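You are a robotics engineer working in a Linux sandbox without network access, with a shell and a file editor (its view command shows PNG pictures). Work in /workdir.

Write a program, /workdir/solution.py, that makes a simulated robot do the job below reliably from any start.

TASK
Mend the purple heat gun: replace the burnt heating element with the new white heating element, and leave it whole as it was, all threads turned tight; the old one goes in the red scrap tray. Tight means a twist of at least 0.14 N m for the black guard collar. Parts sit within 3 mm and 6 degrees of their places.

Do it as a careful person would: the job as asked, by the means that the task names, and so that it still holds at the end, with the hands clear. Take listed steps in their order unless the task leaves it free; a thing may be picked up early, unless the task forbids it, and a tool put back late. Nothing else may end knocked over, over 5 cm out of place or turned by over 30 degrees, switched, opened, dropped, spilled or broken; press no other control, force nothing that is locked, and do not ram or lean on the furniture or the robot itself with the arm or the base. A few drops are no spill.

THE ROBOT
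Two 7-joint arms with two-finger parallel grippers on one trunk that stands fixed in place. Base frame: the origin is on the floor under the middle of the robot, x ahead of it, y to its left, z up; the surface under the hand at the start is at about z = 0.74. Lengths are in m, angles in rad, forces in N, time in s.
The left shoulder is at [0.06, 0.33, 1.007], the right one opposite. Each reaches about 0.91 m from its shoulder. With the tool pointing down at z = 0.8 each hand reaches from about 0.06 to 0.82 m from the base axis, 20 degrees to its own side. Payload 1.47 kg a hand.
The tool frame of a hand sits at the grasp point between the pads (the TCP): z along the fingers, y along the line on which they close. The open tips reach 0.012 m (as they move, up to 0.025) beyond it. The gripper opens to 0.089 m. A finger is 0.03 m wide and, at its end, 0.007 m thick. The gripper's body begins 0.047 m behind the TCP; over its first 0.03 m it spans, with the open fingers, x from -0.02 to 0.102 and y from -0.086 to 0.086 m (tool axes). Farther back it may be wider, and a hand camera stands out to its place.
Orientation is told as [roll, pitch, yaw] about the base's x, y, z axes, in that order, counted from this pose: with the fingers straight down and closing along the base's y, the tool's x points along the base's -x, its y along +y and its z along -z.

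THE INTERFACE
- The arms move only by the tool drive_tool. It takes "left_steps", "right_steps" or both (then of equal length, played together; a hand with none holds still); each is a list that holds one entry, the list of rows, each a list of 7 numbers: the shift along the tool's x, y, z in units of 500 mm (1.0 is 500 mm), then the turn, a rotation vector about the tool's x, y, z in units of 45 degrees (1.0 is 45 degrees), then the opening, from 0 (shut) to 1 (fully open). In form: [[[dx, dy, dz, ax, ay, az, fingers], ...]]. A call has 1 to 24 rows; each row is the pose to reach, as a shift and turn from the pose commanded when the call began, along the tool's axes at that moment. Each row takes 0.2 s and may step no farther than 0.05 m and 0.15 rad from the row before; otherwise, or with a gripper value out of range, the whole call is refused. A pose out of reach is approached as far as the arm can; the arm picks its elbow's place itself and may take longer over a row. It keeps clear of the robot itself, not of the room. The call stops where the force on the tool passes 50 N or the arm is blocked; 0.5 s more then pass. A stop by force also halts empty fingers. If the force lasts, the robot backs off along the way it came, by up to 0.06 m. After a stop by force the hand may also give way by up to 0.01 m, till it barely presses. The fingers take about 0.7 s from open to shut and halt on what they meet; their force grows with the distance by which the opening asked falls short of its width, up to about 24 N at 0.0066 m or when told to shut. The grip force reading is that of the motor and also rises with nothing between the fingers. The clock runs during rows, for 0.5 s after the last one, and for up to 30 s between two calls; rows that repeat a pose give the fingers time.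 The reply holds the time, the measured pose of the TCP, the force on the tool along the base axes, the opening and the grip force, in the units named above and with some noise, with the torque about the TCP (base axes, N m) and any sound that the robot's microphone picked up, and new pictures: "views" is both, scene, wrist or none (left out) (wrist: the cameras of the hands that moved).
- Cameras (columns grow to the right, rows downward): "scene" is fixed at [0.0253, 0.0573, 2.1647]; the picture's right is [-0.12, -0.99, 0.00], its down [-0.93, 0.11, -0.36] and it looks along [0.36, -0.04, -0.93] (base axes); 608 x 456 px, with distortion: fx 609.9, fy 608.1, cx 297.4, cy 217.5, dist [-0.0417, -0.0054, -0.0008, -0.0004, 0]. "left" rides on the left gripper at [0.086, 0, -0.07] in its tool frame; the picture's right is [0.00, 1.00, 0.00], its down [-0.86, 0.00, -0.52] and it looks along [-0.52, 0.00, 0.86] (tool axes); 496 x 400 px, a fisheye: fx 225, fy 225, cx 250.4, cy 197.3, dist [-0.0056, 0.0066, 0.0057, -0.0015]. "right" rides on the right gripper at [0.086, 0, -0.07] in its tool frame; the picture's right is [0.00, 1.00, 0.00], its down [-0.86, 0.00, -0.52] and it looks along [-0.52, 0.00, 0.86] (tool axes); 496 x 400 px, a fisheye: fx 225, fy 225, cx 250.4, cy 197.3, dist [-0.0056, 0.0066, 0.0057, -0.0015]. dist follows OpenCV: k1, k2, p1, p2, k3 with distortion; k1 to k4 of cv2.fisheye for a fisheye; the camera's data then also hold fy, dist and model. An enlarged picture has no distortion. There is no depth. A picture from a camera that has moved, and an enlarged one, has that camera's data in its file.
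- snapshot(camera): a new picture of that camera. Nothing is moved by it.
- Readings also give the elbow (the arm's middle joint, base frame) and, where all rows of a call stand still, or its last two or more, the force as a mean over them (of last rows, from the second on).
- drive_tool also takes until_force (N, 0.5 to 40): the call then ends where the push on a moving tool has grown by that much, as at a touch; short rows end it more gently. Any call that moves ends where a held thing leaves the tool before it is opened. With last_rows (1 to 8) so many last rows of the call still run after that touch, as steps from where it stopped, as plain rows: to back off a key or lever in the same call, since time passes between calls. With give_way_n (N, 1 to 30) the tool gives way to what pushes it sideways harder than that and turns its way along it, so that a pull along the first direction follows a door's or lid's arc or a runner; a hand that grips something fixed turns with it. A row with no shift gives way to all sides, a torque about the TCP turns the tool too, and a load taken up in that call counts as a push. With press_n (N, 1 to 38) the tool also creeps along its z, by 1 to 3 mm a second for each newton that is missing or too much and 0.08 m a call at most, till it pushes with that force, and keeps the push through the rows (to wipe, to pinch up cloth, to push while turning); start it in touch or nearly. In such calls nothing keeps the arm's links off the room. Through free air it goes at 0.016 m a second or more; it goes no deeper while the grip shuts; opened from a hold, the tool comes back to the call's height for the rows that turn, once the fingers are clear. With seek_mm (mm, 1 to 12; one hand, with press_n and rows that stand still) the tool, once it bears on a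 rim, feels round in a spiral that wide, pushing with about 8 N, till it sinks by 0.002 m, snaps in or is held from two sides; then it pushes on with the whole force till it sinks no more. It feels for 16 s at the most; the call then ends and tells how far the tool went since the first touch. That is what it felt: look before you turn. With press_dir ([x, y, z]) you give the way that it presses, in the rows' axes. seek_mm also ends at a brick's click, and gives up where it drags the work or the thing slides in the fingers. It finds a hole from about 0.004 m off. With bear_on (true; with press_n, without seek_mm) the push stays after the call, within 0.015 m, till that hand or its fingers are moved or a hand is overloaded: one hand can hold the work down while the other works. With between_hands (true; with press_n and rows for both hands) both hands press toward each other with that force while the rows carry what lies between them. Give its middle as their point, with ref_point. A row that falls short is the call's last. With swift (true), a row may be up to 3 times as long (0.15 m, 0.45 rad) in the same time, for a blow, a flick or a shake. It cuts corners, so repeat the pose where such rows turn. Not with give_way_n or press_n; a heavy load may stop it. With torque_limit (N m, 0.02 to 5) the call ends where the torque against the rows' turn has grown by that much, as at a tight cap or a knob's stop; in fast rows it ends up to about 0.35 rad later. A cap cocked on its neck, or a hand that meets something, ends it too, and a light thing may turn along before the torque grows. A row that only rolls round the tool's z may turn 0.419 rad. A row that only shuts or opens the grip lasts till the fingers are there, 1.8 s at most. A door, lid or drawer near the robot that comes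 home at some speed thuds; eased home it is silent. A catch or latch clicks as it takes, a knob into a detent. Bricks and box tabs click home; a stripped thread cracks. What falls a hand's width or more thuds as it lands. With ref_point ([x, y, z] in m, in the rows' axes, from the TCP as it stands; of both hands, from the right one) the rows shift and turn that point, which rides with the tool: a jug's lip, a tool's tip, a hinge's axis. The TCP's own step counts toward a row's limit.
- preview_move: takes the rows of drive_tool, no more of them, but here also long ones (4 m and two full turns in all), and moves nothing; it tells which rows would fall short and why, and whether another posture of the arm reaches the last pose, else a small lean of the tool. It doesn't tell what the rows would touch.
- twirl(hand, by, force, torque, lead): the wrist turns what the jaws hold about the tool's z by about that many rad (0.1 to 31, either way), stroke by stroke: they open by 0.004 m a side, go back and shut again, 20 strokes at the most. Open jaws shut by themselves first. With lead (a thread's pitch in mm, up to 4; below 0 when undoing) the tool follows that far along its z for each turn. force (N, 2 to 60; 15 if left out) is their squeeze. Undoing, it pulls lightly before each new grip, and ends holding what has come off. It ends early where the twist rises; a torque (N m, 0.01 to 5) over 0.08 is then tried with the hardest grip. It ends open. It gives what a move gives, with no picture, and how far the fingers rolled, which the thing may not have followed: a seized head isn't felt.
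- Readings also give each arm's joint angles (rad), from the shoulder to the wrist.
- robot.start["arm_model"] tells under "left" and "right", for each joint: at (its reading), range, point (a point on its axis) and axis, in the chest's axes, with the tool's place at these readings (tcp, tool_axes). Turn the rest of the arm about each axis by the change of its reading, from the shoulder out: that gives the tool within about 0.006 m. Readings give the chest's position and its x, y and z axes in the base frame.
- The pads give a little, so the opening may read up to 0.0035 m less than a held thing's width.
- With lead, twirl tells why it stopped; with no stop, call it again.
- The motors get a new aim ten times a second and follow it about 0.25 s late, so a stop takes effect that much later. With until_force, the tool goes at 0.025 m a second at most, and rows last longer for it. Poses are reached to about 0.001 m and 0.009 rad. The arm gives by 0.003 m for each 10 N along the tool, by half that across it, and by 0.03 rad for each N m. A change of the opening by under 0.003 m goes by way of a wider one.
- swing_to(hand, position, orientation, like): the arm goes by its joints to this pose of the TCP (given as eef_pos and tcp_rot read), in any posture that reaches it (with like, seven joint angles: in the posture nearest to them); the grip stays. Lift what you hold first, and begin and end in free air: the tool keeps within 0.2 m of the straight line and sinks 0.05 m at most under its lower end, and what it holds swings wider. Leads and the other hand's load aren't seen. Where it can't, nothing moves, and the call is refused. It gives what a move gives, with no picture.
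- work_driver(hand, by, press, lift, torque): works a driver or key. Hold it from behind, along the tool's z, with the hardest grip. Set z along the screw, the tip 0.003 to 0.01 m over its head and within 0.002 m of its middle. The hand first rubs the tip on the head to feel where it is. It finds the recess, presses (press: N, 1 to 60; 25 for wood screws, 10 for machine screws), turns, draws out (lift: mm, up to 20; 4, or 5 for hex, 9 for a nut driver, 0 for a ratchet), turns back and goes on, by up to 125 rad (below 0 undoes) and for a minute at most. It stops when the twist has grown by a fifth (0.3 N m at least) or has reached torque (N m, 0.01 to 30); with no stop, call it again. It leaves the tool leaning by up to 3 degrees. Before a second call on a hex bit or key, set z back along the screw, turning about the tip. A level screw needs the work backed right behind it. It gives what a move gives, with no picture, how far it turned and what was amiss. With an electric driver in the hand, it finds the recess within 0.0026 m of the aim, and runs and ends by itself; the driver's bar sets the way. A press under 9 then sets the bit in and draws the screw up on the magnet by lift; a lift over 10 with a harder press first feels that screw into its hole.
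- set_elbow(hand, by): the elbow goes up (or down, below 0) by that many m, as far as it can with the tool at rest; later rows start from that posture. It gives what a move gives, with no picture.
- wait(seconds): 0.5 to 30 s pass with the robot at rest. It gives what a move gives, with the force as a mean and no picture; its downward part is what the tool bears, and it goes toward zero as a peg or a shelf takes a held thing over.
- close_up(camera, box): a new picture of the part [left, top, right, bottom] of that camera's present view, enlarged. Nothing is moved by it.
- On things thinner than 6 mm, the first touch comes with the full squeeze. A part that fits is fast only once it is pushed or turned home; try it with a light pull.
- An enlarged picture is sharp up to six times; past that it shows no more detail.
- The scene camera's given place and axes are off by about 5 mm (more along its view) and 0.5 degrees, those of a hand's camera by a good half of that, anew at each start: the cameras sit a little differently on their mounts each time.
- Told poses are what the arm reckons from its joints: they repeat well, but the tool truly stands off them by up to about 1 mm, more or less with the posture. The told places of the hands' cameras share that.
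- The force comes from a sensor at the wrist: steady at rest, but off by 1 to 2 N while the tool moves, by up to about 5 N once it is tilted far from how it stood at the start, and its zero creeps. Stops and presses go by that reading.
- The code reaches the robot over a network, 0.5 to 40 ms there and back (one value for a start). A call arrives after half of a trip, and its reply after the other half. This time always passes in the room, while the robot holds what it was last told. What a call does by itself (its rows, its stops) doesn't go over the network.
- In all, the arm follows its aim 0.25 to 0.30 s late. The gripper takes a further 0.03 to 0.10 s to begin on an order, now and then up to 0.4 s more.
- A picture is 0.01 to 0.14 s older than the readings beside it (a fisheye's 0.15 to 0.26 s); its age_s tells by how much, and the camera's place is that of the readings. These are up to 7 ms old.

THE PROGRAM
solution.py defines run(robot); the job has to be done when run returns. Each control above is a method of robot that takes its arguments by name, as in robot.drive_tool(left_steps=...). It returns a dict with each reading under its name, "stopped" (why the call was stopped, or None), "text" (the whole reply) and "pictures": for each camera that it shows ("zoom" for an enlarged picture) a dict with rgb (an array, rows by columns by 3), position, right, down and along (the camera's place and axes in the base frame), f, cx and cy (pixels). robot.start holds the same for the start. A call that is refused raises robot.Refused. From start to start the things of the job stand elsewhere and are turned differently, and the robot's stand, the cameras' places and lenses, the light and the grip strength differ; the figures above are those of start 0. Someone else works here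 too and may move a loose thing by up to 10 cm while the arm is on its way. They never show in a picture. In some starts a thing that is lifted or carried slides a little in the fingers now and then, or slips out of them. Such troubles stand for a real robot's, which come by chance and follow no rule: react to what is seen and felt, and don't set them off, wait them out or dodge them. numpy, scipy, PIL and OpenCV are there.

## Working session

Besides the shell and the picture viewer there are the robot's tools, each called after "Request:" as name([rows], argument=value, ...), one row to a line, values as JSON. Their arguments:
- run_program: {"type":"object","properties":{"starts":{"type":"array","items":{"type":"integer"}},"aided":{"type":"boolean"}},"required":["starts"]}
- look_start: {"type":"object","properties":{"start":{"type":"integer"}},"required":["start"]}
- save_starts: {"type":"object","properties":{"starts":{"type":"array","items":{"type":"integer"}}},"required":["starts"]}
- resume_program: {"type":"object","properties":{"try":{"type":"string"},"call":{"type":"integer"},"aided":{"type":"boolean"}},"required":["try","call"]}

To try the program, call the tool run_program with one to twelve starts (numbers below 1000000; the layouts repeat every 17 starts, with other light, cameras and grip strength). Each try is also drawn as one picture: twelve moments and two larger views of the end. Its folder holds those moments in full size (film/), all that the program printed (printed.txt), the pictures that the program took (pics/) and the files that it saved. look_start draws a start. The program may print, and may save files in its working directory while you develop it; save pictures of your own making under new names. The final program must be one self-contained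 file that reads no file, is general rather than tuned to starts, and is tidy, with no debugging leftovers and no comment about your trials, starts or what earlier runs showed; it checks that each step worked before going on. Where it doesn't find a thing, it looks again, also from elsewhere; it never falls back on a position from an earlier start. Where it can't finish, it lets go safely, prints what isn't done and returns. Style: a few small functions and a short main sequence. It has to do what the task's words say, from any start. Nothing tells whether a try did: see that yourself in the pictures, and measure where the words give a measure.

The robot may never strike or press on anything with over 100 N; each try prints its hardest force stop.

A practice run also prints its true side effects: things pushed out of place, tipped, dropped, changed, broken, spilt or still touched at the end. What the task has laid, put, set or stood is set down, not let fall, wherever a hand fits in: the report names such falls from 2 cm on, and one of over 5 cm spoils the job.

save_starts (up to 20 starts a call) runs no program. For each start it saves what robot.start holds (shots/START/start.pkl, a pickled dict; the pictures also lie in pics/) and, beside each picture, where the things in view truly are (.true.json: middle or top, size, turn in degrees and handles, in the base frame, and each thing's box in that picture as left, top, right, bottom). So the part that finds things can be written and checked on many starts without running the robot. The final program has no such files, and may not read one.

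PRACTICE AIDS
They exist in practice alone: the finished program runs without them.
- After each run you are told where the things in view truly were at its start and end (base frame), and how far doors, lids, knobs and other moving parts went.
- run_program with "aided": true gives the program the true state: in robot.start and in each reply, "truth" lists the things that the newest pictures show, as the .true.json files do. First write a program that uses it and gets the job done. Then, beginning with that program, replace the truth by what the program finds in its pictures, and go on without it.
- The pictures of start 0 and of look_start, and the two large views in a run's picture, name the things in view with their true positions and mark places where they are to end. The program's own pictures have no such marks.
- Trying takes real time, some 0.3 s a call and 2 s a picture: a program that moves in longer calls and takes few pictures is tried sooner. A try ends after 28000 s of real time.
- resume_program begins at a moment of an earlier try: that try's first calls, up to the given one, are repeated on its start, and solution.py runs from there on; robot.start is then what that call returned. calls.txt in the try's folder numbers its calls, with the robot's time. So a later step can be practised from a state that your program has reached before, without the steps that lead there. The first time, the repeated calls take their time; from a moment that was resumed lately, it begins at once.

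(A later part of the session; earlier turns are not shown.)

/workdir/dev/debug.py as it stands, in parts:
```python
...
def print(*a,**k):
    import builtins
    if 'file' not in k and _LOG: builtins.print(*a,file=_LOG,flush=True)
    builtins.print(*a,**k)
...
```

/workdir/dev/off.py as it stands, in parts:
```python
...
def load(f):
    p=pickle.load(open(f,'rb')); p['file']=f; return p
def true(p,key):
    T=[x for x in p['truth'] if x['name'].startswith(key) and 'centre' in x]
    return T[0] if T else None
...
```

```bash
cd /workdir && cut -c1-215 runs/021_start33/log.txt | grep -v "patch\|calibrate" | sed -n 8,90p
```

```text
011 t62 l white  0.26 [0.6364, 0.037, 0.7512] d[110.2 -32.3  -3.8] [-84.4  -5.   -0. ] err [  44.4 -233.    -1.8] tilt 90 yaw -44.0 | 4s spy<search<lay_out
   travel l [0.486 0.12  1.025] [0.   0.   0.14] 5s [ 0.2 -0.   0.2  1.9  0.   1.3 -2.5] search<lay_out
012 t67 l white  0.41 [0.5786, 0.255, 0.7549] d[ 92.4 135.   -0.1] [-134.9   -5.     0. ] err [-13.4 -15.    1.9] tilt 90 yaw -44.0 | 4s spy<search<lay_out
013 t67 l white  1.11 [0.5909, 0.268, 0.7557] d[12.4 13.   0.7] [46.2  0.4  0. ] err [-1.1 -2.   2.7] tilt 90 yaw -44.0 | 3s spy<search<lay_out
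   travel l [0.583 0.259 0.823] [0.   0.   0.81] 8s [ 0.1  0.4  0.1  2.  -0.   0.8 -2.2] pick<lay_out
014 t83 l white  1.29 [0.5916, 0.269, 0.7551] d[0.6 0.9 0.1] [46.2  0.3 -5. ] err [-0.4 -1.   2.1] tilt 90 yaw -44.0 | 2s confirm<pick<lay_out
   grasp l white element [0.5833, 0.2603, 0.7721] open 0.026 load 0.4
   travel l [0.474 0.068 0.811] [-0.08  0.    1.57] 11s [ 0.3  0.3  0.3  2.2 -0.2  0.6 -0.8] set_down<put_aside<lay_out
015 t106 l white  1.01 [0.4746, 0.0803, 0.7929] d[-0.9 -0.2 -0.3] [ -0.2  -0.1 -34.9] err [-0.4 -0.7  1.9] tilt 90 yaw 0.0 | 1s measure_hold<set_down<put_aside<lay_out
   aim [0.475, 0.0685, 0.7708] [-0.087 -0.002  1.571]
   touch True l [0.4755, 0.0687, 0.7724] open 0.026 set_down<put_aside<lay_out
== step 2 unscrew the collar call 75 t 121.4
   travel r [ 0.646 -0.031  0.985] [ 0.    0.   -0.13] 73s [ 0.4  0.7  0.   0.9 -0.   1.5 -2.5] over_gun<sight<unscrew<pick<take_off
016 t132 r tube 1.40 [0.6461, -0.0309, 0.8982] d[-0.  -0.2 -0.8] [-0.  0.  0.] err [ 1.1 -0.9 -0.8] tilt 0 yaw -90.0 | 0s sight<unscrew<pick<take_off
   >> 199.8 right ['fingers rolled: -12.915', 'strokes: 5', 'stopped: it has come off its thread and is still held'] twirl<unscrew<pick<take_off
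TROUBLE ('the collar slipped out of the fingers',) lose<rise<travel<set_down<put_aside<take_off call 87
   travel r [ 0.476 -0.12   0.816] [ 0.   0.  -0.2] 2s [ 0.2  0.7  0.5  1.1 -0.3  1.3 -2.7] set_down<put_aside<take_off
Trouble: the collar slipped out of the fingers
   travel r [ 0.646 -0.031  0.985] [ 0.    0.   -0.13] 1s [ 0.3  0.8  0.4  0.9 -0.3  1.5 -2.4] over_gun<fell_back<search<recover
017 t208 r collar 0.85 [0.6452, -0.0309, 0.8754] d[ -0.8   0.  -26.6] [-0.8  1.6  0. ] err [ 1.2  0.1 -0.6] tilt 0 yaw -65.0 | 1s fell_back<search<recover
== step 2 unscrew the collar call 92 t 207.8
   travel r [ 0.646 -0.031  0.985] [ 0.    0.   -0.13] 2s [ 0.3  0.8  0.4  1.  -0.3  1.5 -2.4] over_gun<sight<unscrew<pick<take_off
018 t210 r tube 1.41 [0.6452, -0.0305, 0.8986] d[-0.9  0.4 -0.4] [-0.  0.  0.] err [ 1.2 -0.5 -0.4] tilt 0 yaw -92.0 | 0s sight<unscrew<pick<take_off
   >> 251.2 right ['fingers rolled: -6.632', 'strokes: 3', 'stopped: it has come off its thread and is still held'] twirl<unscrew<pick<take_off
   travel r [ 0.475 -0.25   0.816] [ 0.   0.  -0.2] 11s [-0.3  0.1  0.5  2.4 -0.1  0.6 -2.7] set_down<put_aside<take_off
019 t262 r collar 1.04 [0.4758, -0.2494, 0.7941] d[ 0.3  0.  -1. ] [0.3 0.4 0. ] err [ 0.8 -0.4  0.1] tilt 0 yaw 94.0 | 1s measure_hold<set_down<put_aside<take_off
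   aim [0.4748, -0.2499, 0.777] [-0.005 -0.007 -0.199]
   touch True r [0.4752, -0.2502, 0.7774] open 0.0499 set_down<put_aside<take_off
== step 3 take off the tube call 114 t 276.1
   travel r [ 0.645 -0.031  0.966] [ 0.    0.   -0.13] 4s [ 0.2  0.8  0.5  1.  -0.3  1.4 -2.4] pick<take_off
020 t281 r tube 1.56 [0.6446, -0.0305, 0.8988] d[-0.6 -0.   0.3] [ 0.2  0.6 -0. ] err [ 0.6 -0.5 -0.2] tilt 0 yaw -93.0 | 0s confirm<pick<take_off
   grasp r tube [0.6446, -0.0305, 0.9158] open 0.0323 load 1.0
   travel r [0.475 0.001 0.83 ] [ 0.   0.  -0.2] 10s [ 0.2  0.4  0.6  2.  -0.3  0.8 -2.1] set_down<put_aside<take_off
021 t298 r tube 1.57 [0.4745, 0.0004, 0.8124] d[ 0.7  0.6 -0. ] [-0.1 -0.7 -0. ] err [ 1.5 -0.6 -0.6] tilt 0 yaw -96.0 | 1s measure_hold<set_down<put_aside<take_off
   aim [0.4743, -0.0001, 0.7898] [ 0.003 -0.001 -0.199]
   touch True r [0.4756, 0.0005, 0.7898] open 0.0323 set_down<put_aside<take_off
== step 4 put the burnt element in the tray call 137 t 313.6
   travel r [ 0.636 -0.031  0.965] [ 0.   -0.61  0.  ] 4s [ 0.1  0.3  0.4  1.8 -0.8  0.6 -2. ] pick<fetch<scrap
022 t318 r burnt  0.98 [0.6441, -0.0309, 0.889] d[-2.1 -0.2 -0.5] [ 0.2 -0.2  0. ] err [ 0.1 -0.9 -1. ] tilt 0 yaw -89.0 | 1s confirm<pick<fetch<scrap
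   >> 326.9 right ['heard: pop'] grasp<pick<fetch<scrap
   grasp r burnt element [0.6343, -0.0309, 0.9149] open 0.026 load 1.3
   travel r [ 0.64  -0.473  0.985] [ 0.    0.96 -1.57] 8s [-0.7  0.9  0.4  0.9  0.6  1.8 -2. ] look_for_tray<scrap
   travel r [ 0.634 -0.344  0.807] [ 0.    0.96 -1.57] 7s [-0.6  0.9  0.4  1.5  0.6  1.2 -2.2] set_down<scrap
023 t343 r burnt  0.95 [0.6351, -0.3179, 0.7956] d[ 0.6  0.2 -1.1] [-0.4 -0.5  7.5] err [ 1.1 -0.9 -0.4] tilt 89 yaw 180.0 | 1s measure_hold<set_down<scrap
   aim [0.6331, -0.3439, 0.768] [ 0.005  0.97  -1.571]
   touch True r [0.6331, -0.3437, 0.7702] open 0.0255 set_down<scrap
024 t354 r burnt  1.05 [0.6342, -0.3185, 0.7575] d[ 0.2 -0.8  2.5] [90.1  0.4 10.9] err [ 1.2 -1.5  0.5] tilt 90 yaw -180.0 | 2s confirm<scrap
   travel r [ 0.634 -0.457  0.985] [ 0.    0.96 -1.57] 7s [-0.8  0.8  0.4  1.1  0.6  1.7 -2. ] look_for_tray<scrap
== step 5 plug in the white element call 169 t 361.6
   travel r [0.477 0.068 0.822] [0.   0.   1.57] 14s [ 0.7  0.5  0.   1.8 -0.   0.9  2.3] pick<fetch<plug_in
025 t378 r white  1.24 [0.4767, 0.0805, 0.753] d[ 0.   0.2 -2. ] [89.9 -0.1 13.1] err [ 0.7 -1.5  0. ] tilt 90 yaw 0.0 | 2s confirm<pick<fetch<plug_in
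   grasp r white element [0.4767, 0.0685, 0.77] open 0.0255 load 1.3
   travel r [0.479 0.128 0.81 ] [0.23 0.   1.57] 12s [0.7 0.8 0.1 1.3 0.1 1.2 2.3] set_down<put_aside<fetch<plug_in
026 t401 r white  0.77 [0.4756, 0.1394, 0.7918] d[ 0.8 -0.1 -0.5] [ 0.2  0.5 26.3] err [ 1.6 -0.6 -0.2] tilt 90 yaw 0.0 | 1s measure_hold<set_down<put_aside<fetch<plug_in
   aim [0.4781, 0.1282, 0.7703] [ 0.231 -0.009  1.564]
   touch True r [0.4791, 0.1288, 0.7708] open 0.0253 set_down<put_aside<fetch<plug_in
   travel r [0.476 0.115 0.818] [ 0.    0.96 -1.58] 17s [ 0.7  0.5 -0.   2.   1.7  0.7 -2.4] pick<fetch<plug_in
027 t431 r white  1.73 [0.4775, 0.1398, 0.7527] d[ 1.3 -0.8 -2.3] [ 89.4   0.2 -10.1] err [ 1.5 -2.2 -0.3] tilt 90 yaw 0.0 | 3s confirm<pick<fetch<plug_in
TROUBLE ('something is in the way of the right hand',) lower<grasp<pick<fetch<plug_in call 208
   grasp r white element [0.4772, 0.1139, 0.768] open 0.0444 load 1.8
Trouble: something is in the way of the right hand
   travel l [0.477 0.14  1.025] [0.   0.   0.17] 324s [ 0.2 -0.1  0.2  1.9  0.   1.3 -2.6] search<recover
028 t450 l white  1.03 [0.4753, 0.1403, 0.7541] d[-2.1  0.5 -0.9] [89.2  2.7  0. ] err [-0.7 -1.7  1.1] tilt 90 yaw 0.0 | 4s spy<search<recover
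029 t450 l white  1.68 [0.4757, 0.1406, 0.7544] d[ 0.3  0.2 -0.6] [89.   0.8  0. ] err [-0.3 -1.4  1.4] tilt 90 yaw 0.0 | 3s spy<search<recover
== step 5 plug in the white element call 216 t 449.5
   travel r [0.475 0.115 0.818] [ 0.    0.96 -1.59] 12s [ 0.7  0.5 -0.   2.   1.7  0.7 -2.4] pick<fetch<plug_in
030 t473 r white  1.72 [0.4775, 0.1398, 0.753] d[ 1.8 -0.8 -2. ] [ 89.4   0.3 -10.6] err [ 1.5 -2.2 -0. ] tilt 90 yaw 0.0 | 3s confirm<pick<fetch<plug_in
TROUBLE ('something is in the way of the right hand',) lower<grasp<pick<fetch<plug_in call 227
   grasp r white element [0.4772, 0.1139, 0.768] open 0.0444 load 1.7
Trouble: something is in the way of the right hand
   travel l [0.477 0.14  1.025] [0.   0.   0.17] 29s [ 0.2 -0.1  0.2  1.9  0.   1.3 -2.6] search<recover
031 t490 l white  0.98 [0.4755, 0.1406, 0.7547] d[-2.   0.8 -0.3] [88.6  2.3  0. ] err [-0.5 -1.4  1.7] tilt 90 yaw 0.0 | 4s spy<search<recover
032 t490 l white  1.70 [0.4756, 0.1407, 0.7538] d[ 0.1  0.1 -1.2] [88.9  0.8  0. ] err [-0.4 -1.3  0.8] tilt 90 yaw 0.0 | 3s spy<search<recover
== step 5 plug in the white element call 235 t 489.6
   travel r [0.475 0.115 0.818] [ 0.    0.96 -1.59] 13s [ 0.7  0.5 -0.   2.   1.7  0.7 -2.4] pick<fetch<plug_in
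033 t515 r white  1.73 [0.4774, 0.1398, 0.7529] d[ 1.8 -0.9 -2.1] [ 89.4   0.1 -10.8] err [ 1.4 -2.2 -0.1] tilt 90 yaw 0.0 | 3s confirm<pick<fetch<plug_in
TROUBLE ('something is in the way of the right hand',) lower<grasp<pick<fetch<plug_in call 248
   grasp r white element [0.4771, 0.1139, 0.768] open 0.0444 load -0.2
Trouble: something is in the way of the right hand
   travel l [0.477 0.14  1.025] [0.   0.   0.17] 33s [ 0.2 -0.1  0.2  2.   0.   1.3 -2.6] search<recover
034 t534 l white  1.00 [0.475, 0.1405, 0.7559] d[-2.4  0.7  0.9] [88.9  2.4  0. ] err [-1.  -1.5  2.9] tilt 90 yaw 0.0 | 4s spy<search<recover
035 t534 l white  1.66 [0.4754, 0.1408, 0.7547] d[ 0.4  0.3 -0.3] [88.9  0.8  0. ] err [-0.6 -1.2  1.7] tilt 90 yaw 0.0 | 3s spy<search<recover
== step 5 plug in the white element call 256 t 533.6
```

```bash
cd /workdir && ls -la --time-style=full-iso runs/021_start*/log.txt runs/021_start*/001* | cut -c30-; grep -h "" runs/021_start23/film/* 2>/dev/null | head -0; ls runs/021_start23/film | head -20; python dev/off.py 3 480 runs/021_start23/017_white.pkl runs/021_start23/016_white.pkl runs/021_start30/017_white.pkl runs/021_start30/019_white.pkl runs/021_start33/028_white.pkl runs/021_start33/027_white.pkl
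```

```text
00 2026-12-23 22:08:00.883527089 +0000 runs/021_start23/001_tube.pkl
08 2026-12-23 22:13:17.971213256 +0000 runs/021_start23/log.txt
57 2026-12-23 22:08:02.428645801 +0000 runs/021_start26/001_tube.pkl
49 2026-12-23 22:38:14.529601388 +0000 runs/021_start26/log.txt
00 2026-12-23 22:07:57.557081802 +0000 runs/021_start30/001_tube.pkl
14 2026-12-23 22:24:36.553562284 +0000 runs/021_start30/log.txt
00 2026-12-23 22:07:58.862165857 +0000 runs/021_start33/001_tube.pkl
02 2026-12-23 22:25:09.622228337 +0000 runs/021_start33/log.txt
00_0s.png
01_16s.png
02_38s.png
03_53s.png
04_74s.png
05_85s.png
06_104s.png
07_117s.png
08_145s.png
09_165s.png
10_195s.png
11_205s.png
```

View /workdir/dev/m0.png

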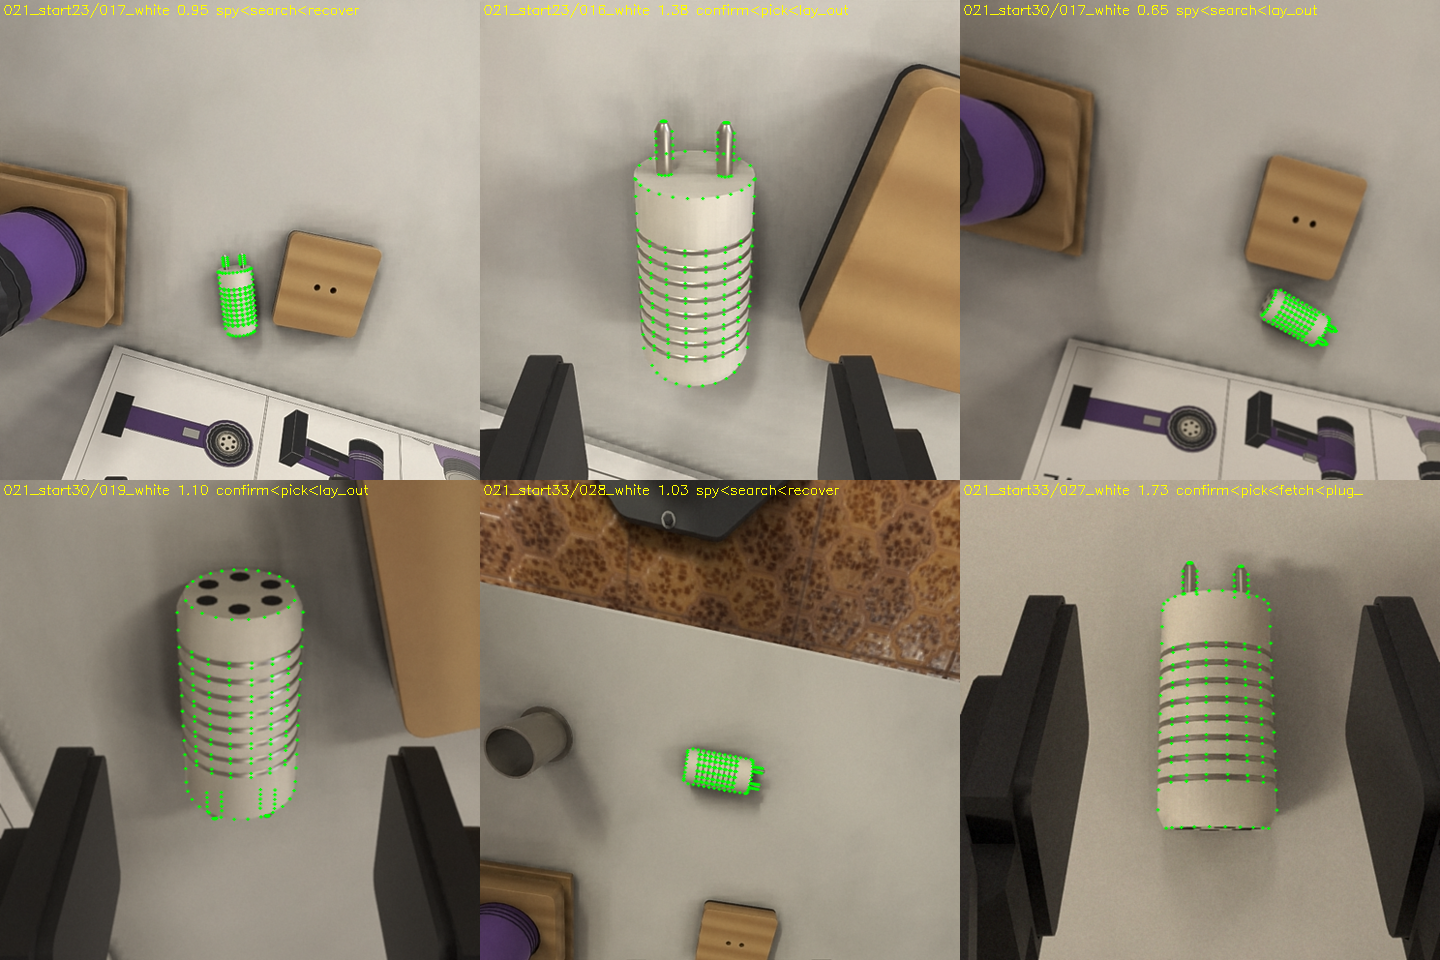

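View /workdir/runs/021_start23/film.png

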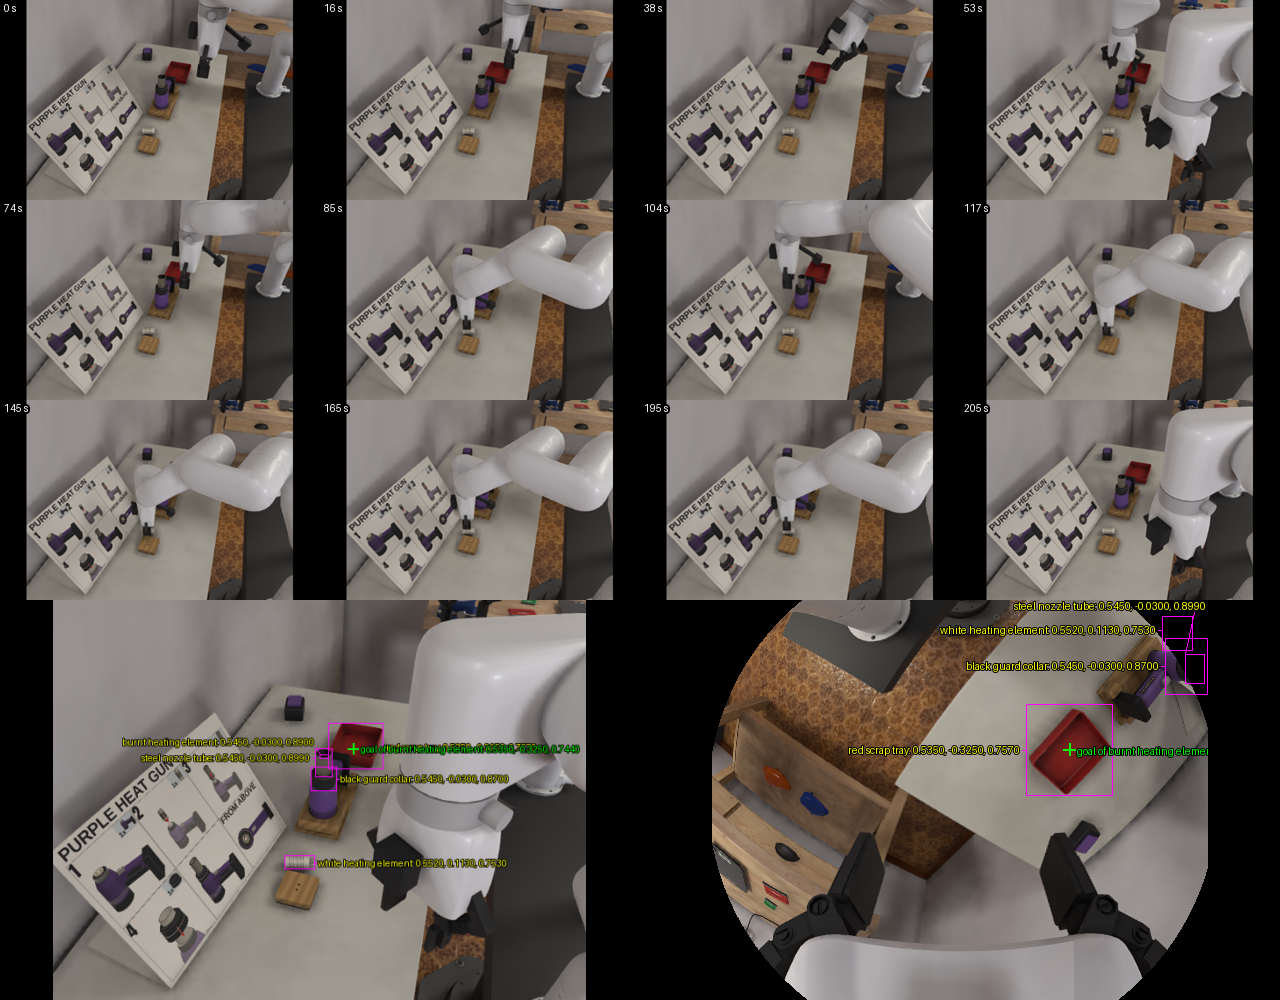

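```bash
cd /workdir && cut -c1-200 runs/021_start26/log.txt | grep -v "patch\|calibrate" | awk '/touch True.*insert/{n++; if(n>4 && n%8) next} {print}' | sed -n 4,125p
```

```text
   cal right [0.493 0.07  0.931] [1.7 2.  2.8] [0.03 0.15 0.04]
   cal left [0.495 0.07  0.932] [ 1.9 -1.1 -1.2] [ 0.    0.17 -0.13]
== step 1 lay out the white element call 50 t 66.3
   travel l [0.375 0.17  1.025] [0.   0.   0.13] 3s [ 0.4 -0.4  0.   2.3  0.   1.3 -2.6] search<lay_out
014 t69 l white  0.43 [0.5098, 0.1882, 0.759] d[135.  18.   4.] [164.9  -4.2   0. ] err [-7.2  1.2  6. ] tilt 90 yaw -107.0 | 4s spy<search<lay_out
015 t69 l white  1.10 [0.5154, 0.1877, 0.7543] d[ 5.7 -0.5 -0.7] [162.4  -0.5   0. ] err [-1.6  0.7  1.3] tilt 90 yaw -107.0 | 3s spy<search<lay_out
   travel l [0.527 0.184 0.821] [ 0.    0.   -0.31] 8s [ 2.2 -1.1 -1.6  2.1 -1.2  1.3 -2.4] pick<lay_out
016 t86 l white  1.27 [0.5162, 0.1878, 0.754] d[ 0.8  0.1 -1. ] [162.8  -0.3 -17.9] err [-0.8  0.8  1. ] tilt 90 yaw -107.0 | 2s confirm<pick<lay_out
   grasp l white element [0.5277, 0.1842, 0.7709] open 0.0256 load 0.7
   travel l [ 0.32  -0.092  0.81 ] [ 0.28  0.   -1.57] 18s [ 1.1  0.3 -0.   2.2 -0.5  0.6  3.1] set_down<put_aside<lay_out
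017 t115 l white  1.00 [0.3259, -0.0802, 0.7934] d[ 0.6 -0.2 -0.1] [ 0.3 -0.2  3.4] err [-0.1  0.8  0.4] tilt 90 yaw -180.0 | 1s measure_hold<set_down<put_aside<lay_out
   aim [0.3193, -0.0912, 0.7702] [ 0.285 -0.007 -1.569]
   touch True l [0.3191, -0.0915, 0.7709] open 0.0256 set_down<put_aside<lay_out
== step 2 unscrew the collar call 82 t 131.1
   travel l [0.495 0.07  0.985] [0.   0.   0.06] 10s [ 0.5  0.1 -0.   1.9  0.   1.2 -2.5] over_gun<sight<unscrew<pick<take_off
018 t141 l tube 1.50 [0.495, 0.0702, 0.8982] d[ 0.2 -0.  -0.8] [-0.  0.  0.] err [-0.   0.2 -0.8] tilt 0 yaw -90.0 | 1s sight<unscrew<pick<take_off
   >> 200.5 left ['fingers rolled: -14.835', 'strokes: 5', 'stopped: it has come off its thread and is still held'] twirl<unscrew<pick<take_off
   travel l [0.325 0.12  0.816] [0.  0.  0.2] 18s [ 0.7 -0.2 -0.   2.7 -0.   0.6 -2.3] set_down<put_aside<take_off
019 t218 l collar 1.07 [0.3252, 0.12, 0.796] d[-0.2  0.2  0.7] [ 0.1  0.4 -0. ] err [-0.8 -0.   1. ] tilt 0 yaw 92.0 | 1s measure_hold<set_down<put_aside<take_off
   aim [0.325, 0.1197, 0.7753] [-0.001 -0.007  0.194]
   touch True l [0.3245, 0.119, 0.7764] open 0.0512 set_down<put_aside<take_off
== step 3 take off the tube call 108 t 232.4
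   travel l [0.495 0.07  0.965] [0.   0.   0.06] 3s [ 0.6  0.1 -0.1  1.9  0.   1.1 -2.5] pick<take_off
020 t237 l tube 1.69 [0.4929, 0.0708, 0.8993] d[-2.1  0.6  1.1] [-0.1  0.7  0. ] err [-1.1 -0.2  0.3] tilt 0 yaw -89.0 | 0s confirm<pick<take_off
   grasp l tube [0.4929, 0.0708, 0.9163] open 0.0329 load 1.3
   travel l [0.325 0.25  0.829] [0.  0.  0.2] 10s [ 0.5 -0.4 -0.2  2.9 -0.2  0.7 -2.5] set_down<put_aside<take_off
021 t255 l tube 1.61 [0.326, 0.251, 0.814] d[0.7 0.6 0.3] [-0.1 -0.6  0. ] err [-0.  0. -0.] tilt 0 yaw -81.0 | 1s measure_hold<set_down<put_aside<take_off
   aim [0.3245, 0.2495, 0.789] [-0.    -0.001  0.199]
   touch True l [0.3249, 0.2495, 0.7895] open 0.0329 set_down<put_aside<take_off
== step 4 put the burnt element in the tray call 131 t 269.8
   travel r [0.485 0.07  0.965] [ 0.   -0.61  0.  ] 6s [ 0.8  0.2  0.1  2.  -0.8  0.7 -1.7] pick<fetch<scrap
022 t280 r burnt  0.93 [0.4906, 0.0708, 0.8896] d[-4.1  0.6  0.1] [-0.3 -0.2  0. ] err [-3.4 -0.2 -0.4] tilt 0 yaw -89.0 | 1s confirm<pick<fetch<scrap
   >> 288.7 right ['heard: pop'] grasp<pick<fetch<scrap
   grasp r burnt element [0.4809, 0.0708, 0.9155] open 0.026 load 0.1
   travel r [ 0.486 -0.367  0.985] [ 0.    0.96 -1.57] 8s [ 0.   0.2 -0.6  2.   0.9  1.7 -2.4] look_for_tray<scrap
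   travel r [ 0.48  -0.341  0.985] [ 0.    0.96 -1.57] 1s [ 0.   0.1 -0.5  2.1  0.8  1.6 -2.3] look_for_tray<scrap
   travel r [ 0.484 -0.232  0.807] [ 0.    0.96 -1.57] 7s [ 0.1  0.4 -0.3  2.3  1.2  1.2 -2.6] set_down<scrap
023 t306 r burnt  0.84 [0.4829, -0.2049, 0.7936] d[-0.9  0.9 -3.2] [-0.1  0.2  5.1] err [-1.1  0.1 -0.4] tilt 89 yaw -180.0 | 1s measure_hold<set_down<scrap
   aim [0.4848, -0.2327, 0.7698] [-0.     0.966 -1.572]
   touch True r [0.4849, -0.2321, 0.77] open 0.0256 set_down<scrap
024 t318 r burnt  0.98 [0.4832, -0.2055, 0.7568] d[-0.9 -0.1  1.8] [90.6  0.1 11.1] err [-1.8  0.5 -0.2] tilt 90 yaw -180.0 | 2s confirm<scrap
   travel r [ 0.484 -0.345  0.985] [ 0.    0.96 -1.57] 7s [-0.   0.1 -0.5  2.   0.9  1.6 -2.3] look_for_tray<scrap
== step 5 plug in the white element call 170 t 324.4
   travel r [ 0.325 -0.106  0.818] [ 0.    0.96 -1.56] 8s [ 0.4 -0.1 -0.1  2.8  1.5  0.9 -2.7] pick<fetch<plug_in
025 t333 r white  1.83 [0.3203, -0.081, 0.7533] d[-4.3 -0.8 -1.7] [90.3 -0.1  9.6] err [-1.7 -0.   0.3] tilt 90 yaw -180.0 | 2s confirm<pick<fetch<plug_in
   grasp r white element [0.3205, -0.1069, 0.768] open 0.0256 load -0.5
026 t345 r white  1.19 [0.3196, -0.0814, 0.7979] d[-0.5  0.3 -0.5] [-0.1 -0.5  1. ] err [-1.4  0.6 -0.1] tilt 90 yaw -180.0 | 1s measure_hold<plug_in
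   travel r [0.51  0.067 0.96 ] [ 0.   -0.61 -0.19] 11s [ 0.6  0.3  0.3  1.9 -0.8  0.9 -1.6] plug_in
027 t355 r socket 1.81 [0.4913, 0.0715, 0.8693] d[-3.7  1.3 -0.7] [-0.   0.  -0.2]  | 0s plug_in
   aim [0.4763, 0.0749, 0.9148] [-0.003 -0.618 -0.19 ]
028 t357 r white  0.36 [0.4983, 0.0701, 0.9149] d[ 7.3 -1.7 -4.2] [  6.7  11.6 -14.4] err [-9.7  1.1 -7.1] tilt 31 yaw -92.0 | 1s measure_hold<insert<plug_in
029 t357 r white  0.80 [0.5064, 0.0698, 0.9211] d[15.4 -2.   2. ] [ 6.5 30.2  9.8] err [-1.6  0.8 -0.9] tilt 31 yaw -92.0 | 2s measure_hold<insert<plug_in
   aim [0.478, 0.0765, 0.9252] [ 0.    -0.08  -0.393]
   touch True r [0.4782, 0.0769, 0.9367] open 0.0256 insert<plug_in
   touch True r [0.4783, 0.0768, 0.9368] open 0.0256 insert<plug_in
   touch True r [0.4783, 0.0758, 0.937] open 0.0256 insert<plug_in
   touch True r [0.4779, 0.0777, 0.9365] open 0.0256 insert<plug_in
   touch True r [0.4789, 0.0756, 0.9366] open 0.0256 insert<plug_in
030 t389 r white  0.87 [0.4909, 0.0723, 0.9116] d[-1.  -0.  -0.2] [  0.2   0.3 -16.3] err [-2.1  0.3 -0.4] tilt 1 yaw -102.0 | 2s measure_hold<insert<plug_in
   aim [0.4783, 0.0728, 0.9255] [ 0.002 -0.074 -0.108]
   touch True r [0.4778, 0.0734, 0.9369] open 0.0256 insert<plug_in
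   touch True r [0.477, 0.0736, 0.9366] open 0.0256 insert<plug_in
   touch True r [0.4801, 0.0721, 0.9367] open 0.0256 insert<plug_in
TROUBLE ('the white element does not go in',) insert<plug_in call 294
Trouble: the white element does not go in
   travel r [ 0.315 -0.078  0.848] [ 0.   0.  -0.2] 9s [ 0.3 -0.2  0.5  2.6  0.1  0.7 -2.3] set_down<put_aside<free_hands<recover
031 t477 r white  1.00 [0.3252, -0.08, 0.8105] d[0.1 0.2 0. ] [ -0.    0.4 -34. ] err [-2.8  1.   0.5] tilt 4 yaw -91.0 | 2s measure_hold<set_down<put_aside<free_hands<recover
   aim [0.3122, -0.0778, 0.8073] [ 0.001 -0.067 -0.199]
   touch True r [0.3129, -0.0782, 0.8075] open 0.0256 set_down<put_aside<free_hands<recover
== step 5 plug in the white element call 307 t 491.0
   travel r [ 0.316 -0.08   0.847] [ 0.   -0.61  0.  ] 6s [-0.  -0.6  1.1  2.9 -0.3  0.2 -1.8] pick<fetch<plug_in
032 t498 r white  0.11 [0.3175, -0.0789, 0.775] d[-8.   1.5  2.5] [-0.  0.  0.] err [25.5  1.1 22. ] tilt 90 yaw -91.0 | 2s confirm<pick<fetch<plug_in
   travel r [ 0.325 -0.08   1.025] [0.   0.   0.15] 8s [ 0.5 -0.4  0.2  2.3  0.1  1.3 -2.6] search<pick<fetch<plug_in
033 t506 r white  0.89 [0.2887, -0.0809, 0.7522] d[-36.8  -0.5  -2.8] [-0.8 -1.5  0. ] err [-3.3 -0.9 -0.8] tilt 90 yaw -91.0 | 5s spy<search<pick<fetch<plug_in
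034 t506 r white  1.38 [0.2891, -0.0802, 0.7521] d[ 0.5  0.7 -2.9] [-0.7 -1.6  0. ] err [-2.9 -0.2 -0.9] tilt 90 yaw -91.0 | 3s spy<search<pick<fetch<plug_in
   travel r [ 0.277 -0.08   0.819] [ 0.    0.   -0.01] 6s [ 0.5 -0.2  0.4  2.7  0.1  0.6 -2.4] pick<fetch<plug_in
035 t521 r white  0.23 [0.301, -0.0814, 0.759] d[11.8 -1.2  4. ] [-89.2   4.7  -5.6] err [-75.   50.6   6. ] tilt 90 yaw 67.0 | 3s confirm<pick<fetch<plug_in
   travel r [ 0.289 -0.08   1.025] [0.   0.   0.23] 8s [ 0.5 -0.5  0.2  2.3  0.1  1.3 -2.7] search<pick<fetch<plug_in
036 t529 r white  0.33 [0.3727, -0.1341, 0.7535] d[ 83.6 -53.9  -1.5] [-24.4  -3.6   0. ] err [-3.3 -2.1  0.5] tilt 90 yaw 67.0 | 5s spy<search<pick<fetch<plug_in
037 t529 r white  0.86 [0.3736, -0.1321, 0.7521] d[ 0.9  2.  -2.9] [-23.6  -0.1   0. ] err [-2.4 -0.1 -0.9] tilt 90 yaw 67.0 | 3s spy<search<pick<fetch<plug_in
   travel r [ 0.363 -0.127  0.819] [ 0.    0.   -0.41] 7s [ 0.4 -0.1  0.2  2.6  0.   0.6 -2.2] pick<fetch<plug_in
038 t545 r white  0.83 [0.3737, -0.1316, 0.7533] d[ 0.1  0.4 -1.7] [-23.6   0.3  -7.4] err [-2.3  0.4  0.3] tilt 90 yaw 67.0 | 3s confirm<pick<fetch<plug_in
   grasp r white element [0.3627, -0.1268, 0.7704] open 0.0256 load 0.2
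   travel r [ 0.323 -0.093  0.81 ] [-0.13  0.    1.57] 17s [ 0.6 -0.1  0.2  2.7 -0.2  0.4  2.5] set_down<put_aside<fetch<plug_in
039 t575 r white  0.76 [0.3235, -0.0774, 0.7927] d[-1.4  2.7 -0.4] [ 0.  -0.2 25.1] err [-2.5  0.6 -0.3] tilt 90 yaw 180.0 | 1s measure_hold<set_down<put_aside<fetch<plug_in
   aim [0.3241, -0.0954, 0.7702] [-0.135 -0.001  1.571]
   touch True r [0.3243, -0.0958, 0.7702] open 0.0256 set_down<put_aside<fetch<plug_in
   travel r [ 0.325 -0.106  0.818] [ 0.    0.96 -1.57] 17s [ 1.7 -0.6 -1.5  2.8  1.2  0.3 -2.5] pick<fetch<plug_in
040 t604 r white  1.75 [0.3289, -0.0812, 0.7527] d[ 3.7 -0.8 -2.3] [ 90.1   0.3 -78.4] err [-2.1 -0.2 -0.3] tilt 90 yaw 180.0 | 2s confirm<pick<fetch<plug_in
   travel r [ 0.329 -0.093  0.82 ] [0.   0.   1.57] 16s [ 0.7 -0.1  0.   2.6  0.   0.6  2.3] pick<fetch<plug_in
041 t623 r white  1.18 [0.329, -0.0799, 0.7521] d[ 0.2  1.3 -2.9] [ 89.7  -0.8 -40.4] err [-2.   1.1 -0.9] tilt 90 yaw 180.0 | 3s confirm<pick<fetch<plug_in
   grasp r white element [0.329, -0.0919, 0.769] open 0.0252 load 0.3
   travel r [ 0.321 -0.092  0.809] [-0.28  0.    1.57] 10s [ 0.5 -0.2  0.3  2.8 -0.5  0.3  2.8] set_down<put_aside<fetch<plug_in
042 t644 r white  0.76 [0.3238, -0.0815, 0.7944] d[-1.6 -0.7  1.2] [-1.5  0.6 -2.1] err [-2.2  0.5  0.4] tilt 90 yaw -180.0 | 1s measure_hold<set_down<put_aside<fetch<plug_in
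   aim [0.3224, -0.0915, 0.7678] [-0.279 -0.006  1.571]
   touch True r [0.3222, -0.0908, 0.769] open 0.0252 set_down<put_aside<fetch<plug_in
   travel r [ 0.325 -0.105  0.818] [ 0.    0.96 -1.58] 16s [ 1.7 -0.7 -1.5  2.9  1.2  0.3 -2.5] pick<fetch<plug_in
043 t675 r white  1.75 [0.3286, -0.08, 0.7528] d[ 3.8 -0.6 -2.2] [ 90.2   0.1 -77.9] err [-2.4  0.  -0.2] tilt 90 yaw 180.0 | 2s confirm<pick<fetch<plug_in
   travel r [ 0.329 -0.092  0.82 ] [0.   0.   1.57] 16s [ 0.7 -0.1  0.1  2.6  0.   0.6  2.3] pick<fetch<plug_in
044 t694 r white  1.22 [0.3289, -0.0785, 0.7528] d[ 0.2  1.5 -2.2] [ 89.8  -0.6 -33.6] err [-2.1  1.5 -0.2] tilt 90 yaw 180.0 | 2s confirm<pick<fetch<plug_in
   travel r [ 0.329 -0.104  0.818] [ 0.    0.96 -1.57] 16s [ 1.7 -0.5 -1.5  2.8  1.3  0.4 -2.6] pick<fetch<plug_in
045 t713 r white  1.79 [0.329, -0.0802, 0.7531] d[ 0.1 -1.7 -1.9] [ 90.2   0.3 -77.7] err [-2.  -0.2  0.1] tilt 90 yaw 180.0 | 2s confirm<pick<fetch<plug_in
   travel r [ 0.329 -0.092  0.82 ] [0.   0.   1.57] 16s [ 0.7 -0.1  0.   2.6  0.   0.6  2.3] pick<fetch<plug_in
046 t732 r white  1.22 [0.3287, -0.0785, 0.7528] d[-0.3  1.6 -2.2] [ 89.8  -0.7 -49.5] err [-2.3  1.5 -0.2] tilt 90 yaw 180.0 | 3s confirm<pick<fetch<plug_in
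   grasp r white element [0.3286, -0.0905, 0.7697] open 0.0256 load 0.2
   travel r [ 0.32  -0.093  0.81 ] [-0.28  0.    1.57] 10s [ 0.5 -0.2  0.3  2.8 -0.4  0.3  2.8] set_down<put_aside<fetch<plug_in
047 t754 r white  0.77 [0.3223, -0.0813, 0.7931] d[-2.  -0.8  0.3] [-1.  -0.1 13.6] err [-2.7  0.7  0.1] tilt 90 yaw -180.0 | 1s measure_hold<set_down<put_aside<fetch<plug_in
   aim [0.3217, -0.0923, 0.7699] [-0.276  0.006  1.571]
   touch True r [0.322, -0.0921, 0.7705] open 0.0256 set_down<put_aside<fetch<plug_in
   travel r [ 0.325 -0.106  0.818] [ 0.    0.96 -1.58] 16s [ 1.7 -0.6 -1.5  2.8  1.2  0.3 -2.5] pick<fetch<plug_in
048 t785 r white  1.87 [0.3246, -0.0805, 0.7527] d[-0.7 -0.7 -2.3] [ 90.4  -0.1 -56.5] err [-2.4  0.5 -0.3] tilt 90 yaw -180.0 | 3s confirm<pick<fetch<plug_in
   travel r [ 0.325 -0.093  0.82 ] [0.   0.   1.58] 16s [ 0.7 -0.1  0.1  2.6  0.   0.6  2.3] pick<fetch<plug_in
049 t804 r white  1.30 [0.3244, -0.0792, 0.7522] d[-0.2  1.3 -2.8] [ 90.1  -0.8 -54.1] err [-2.6  1.8 -0.8] tilt 90 yaw -180.0 | 2s confirm<pick<fetch<plug_in
   grasp r white element [0.3244, -0.0912, 0.7691] open 0.0252 load -0.0
   travel r [ 0.32  -0.092  0.809] [-0.28  0.    1.57] 10s [ 0.4 -0.2  0.3  2.8 -0.5  0.3  2.8] set_down<put_aside<fetch<plug_in
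050 t827 r white  0.83 [0.3227, -0.0805, 0.7942] d[-1.7 -0.6  0.6] [-1.1  0.5 -5. ] err [-2.3  0.5  0.2] tilt 90 yaw 180.0 | 1s measure_hold<set_down<put_aside<fetch<plug_in
   aim [0.3218, -0.0919, 0.768] [-0.281 -0.006  1.569]
   touch True r [0.3218, -0.0917, 0.769] open 0.0252 set_down<put_aside<fetch<plug_in
   travel r [ 0.325 -0.092  0.821] [0.   0.   1.57] 10s [-0.1 -0.2  0.9  2.6  0.2  0.6  2.1] pick<fetch<plug_in
051 t851 r white  1.26 [0.3236, -0.0794, 0.7531] d[-1.2  0.3 -1.9] [ 89.9  -0.5 -32.1] err [-2.4  1.6  0.1] tilt 90 yaw -180.0 | 2s confirm<pick<fetch<plug_in
   travel r [ 0.324 -0.105  0.818] [ 0.    0.96 -1.57] 16s [ 1.7 -0.6 -1.5  2.8  1.2  0.3 -2.5] pick<fetch<plug_in
052 t871 r white  1.82 [0.3237, -0.0807, 0.753] d[ 0.  -1.2 -2. ] [ 90.3   0.  -34.4] err [-2.3  0.3 -0. ] tilt 90 yaw -180.0 | 2s confirm<pick<fetch<plug_in
```

```bash
cd /workdir && python - <<'P'
import json,glob
seen={}
for f in sorted(glob.glob('shots/*/pics/*.true.json')):
    d=json.load(open(f)); L=d if isinstance(d,list) else d.get('things',d)
    for t in L:
        if t['name'] not in seen: seen[t['name']]=1; print(f.split('/')[1],{k:v for k,v in t.items() if k!='box'})
P
```

```text
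0 {'name': 'steel nozzle tube', 'centre': [0.595, -0.08, 0.899], 'size': [0.041, 0.041, 0.066], 'yaw': -90.0, 'tilt': 0, 'foot_top_z': [0.866, 0.932]}
0 {'name': 'white heating element', 'centre': [0.503, -0.054, 0.753], 'size': [0.026, 0.026, 0.061], 'yaw': -177.0, 'tilt': 90, 'foot_top_z': [0.74, 0.766]}
0 {'name': 'black guard collar', 'centre': [0.595, -0.08, 0.87], 'size': [0.054, 0.054, 0.03], 'yaw': -90.0, 'tilt': 0, 'foot_top_z': [0.855, 0.885]}
0 {'name': 'burnt heating element', 'centre': [0.595, -0.08, 0.89], 'size': [0.026, 0.026, 0.061], 'yaw': -90.0, 'tilt': 0, 'foot_top_z': [0.859, 0.92]}
0 {'name': 'red scrap tray', 'top': [0.585, -0.375, 0.744], 'size': [0.14, 0.11], 'yaw': -90.0}
0 {'name': 'purple heat gun', 'centre': [0.595, -0.137, 0.81], 'size': [0.175, 0.062, 0.12], 'yaw': -90.0, 'tilt': 0, 'foot_top_z': [0.75, 0.87]}
0 {'name': 'spares block', 'centre': [0.585, 0.13, 0.749], 'size': [0.07, 0.07, 0.018], 'yaw': -90.0, 'tilt': 0, 'foot_top_z': [0.74, 0.758]}
12 {'name': 'heat gun leaflet', 'centre': [0.75, 0.126, 0.873], 'size': [0.42, 0.193, 0.265], 'yaw': -91.0, 'tilt': 0, 'foot_top_z': [0.74, 1.005]}
9 {'name': 'black tool battery', 'centre': [0.705, -0.35, 0.766], 'size': [0.076, 0.056, 0.052], 'yaw': -76.0, 'tilt': 0, 'foot_top_z': [0.74, 0.792]}
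```

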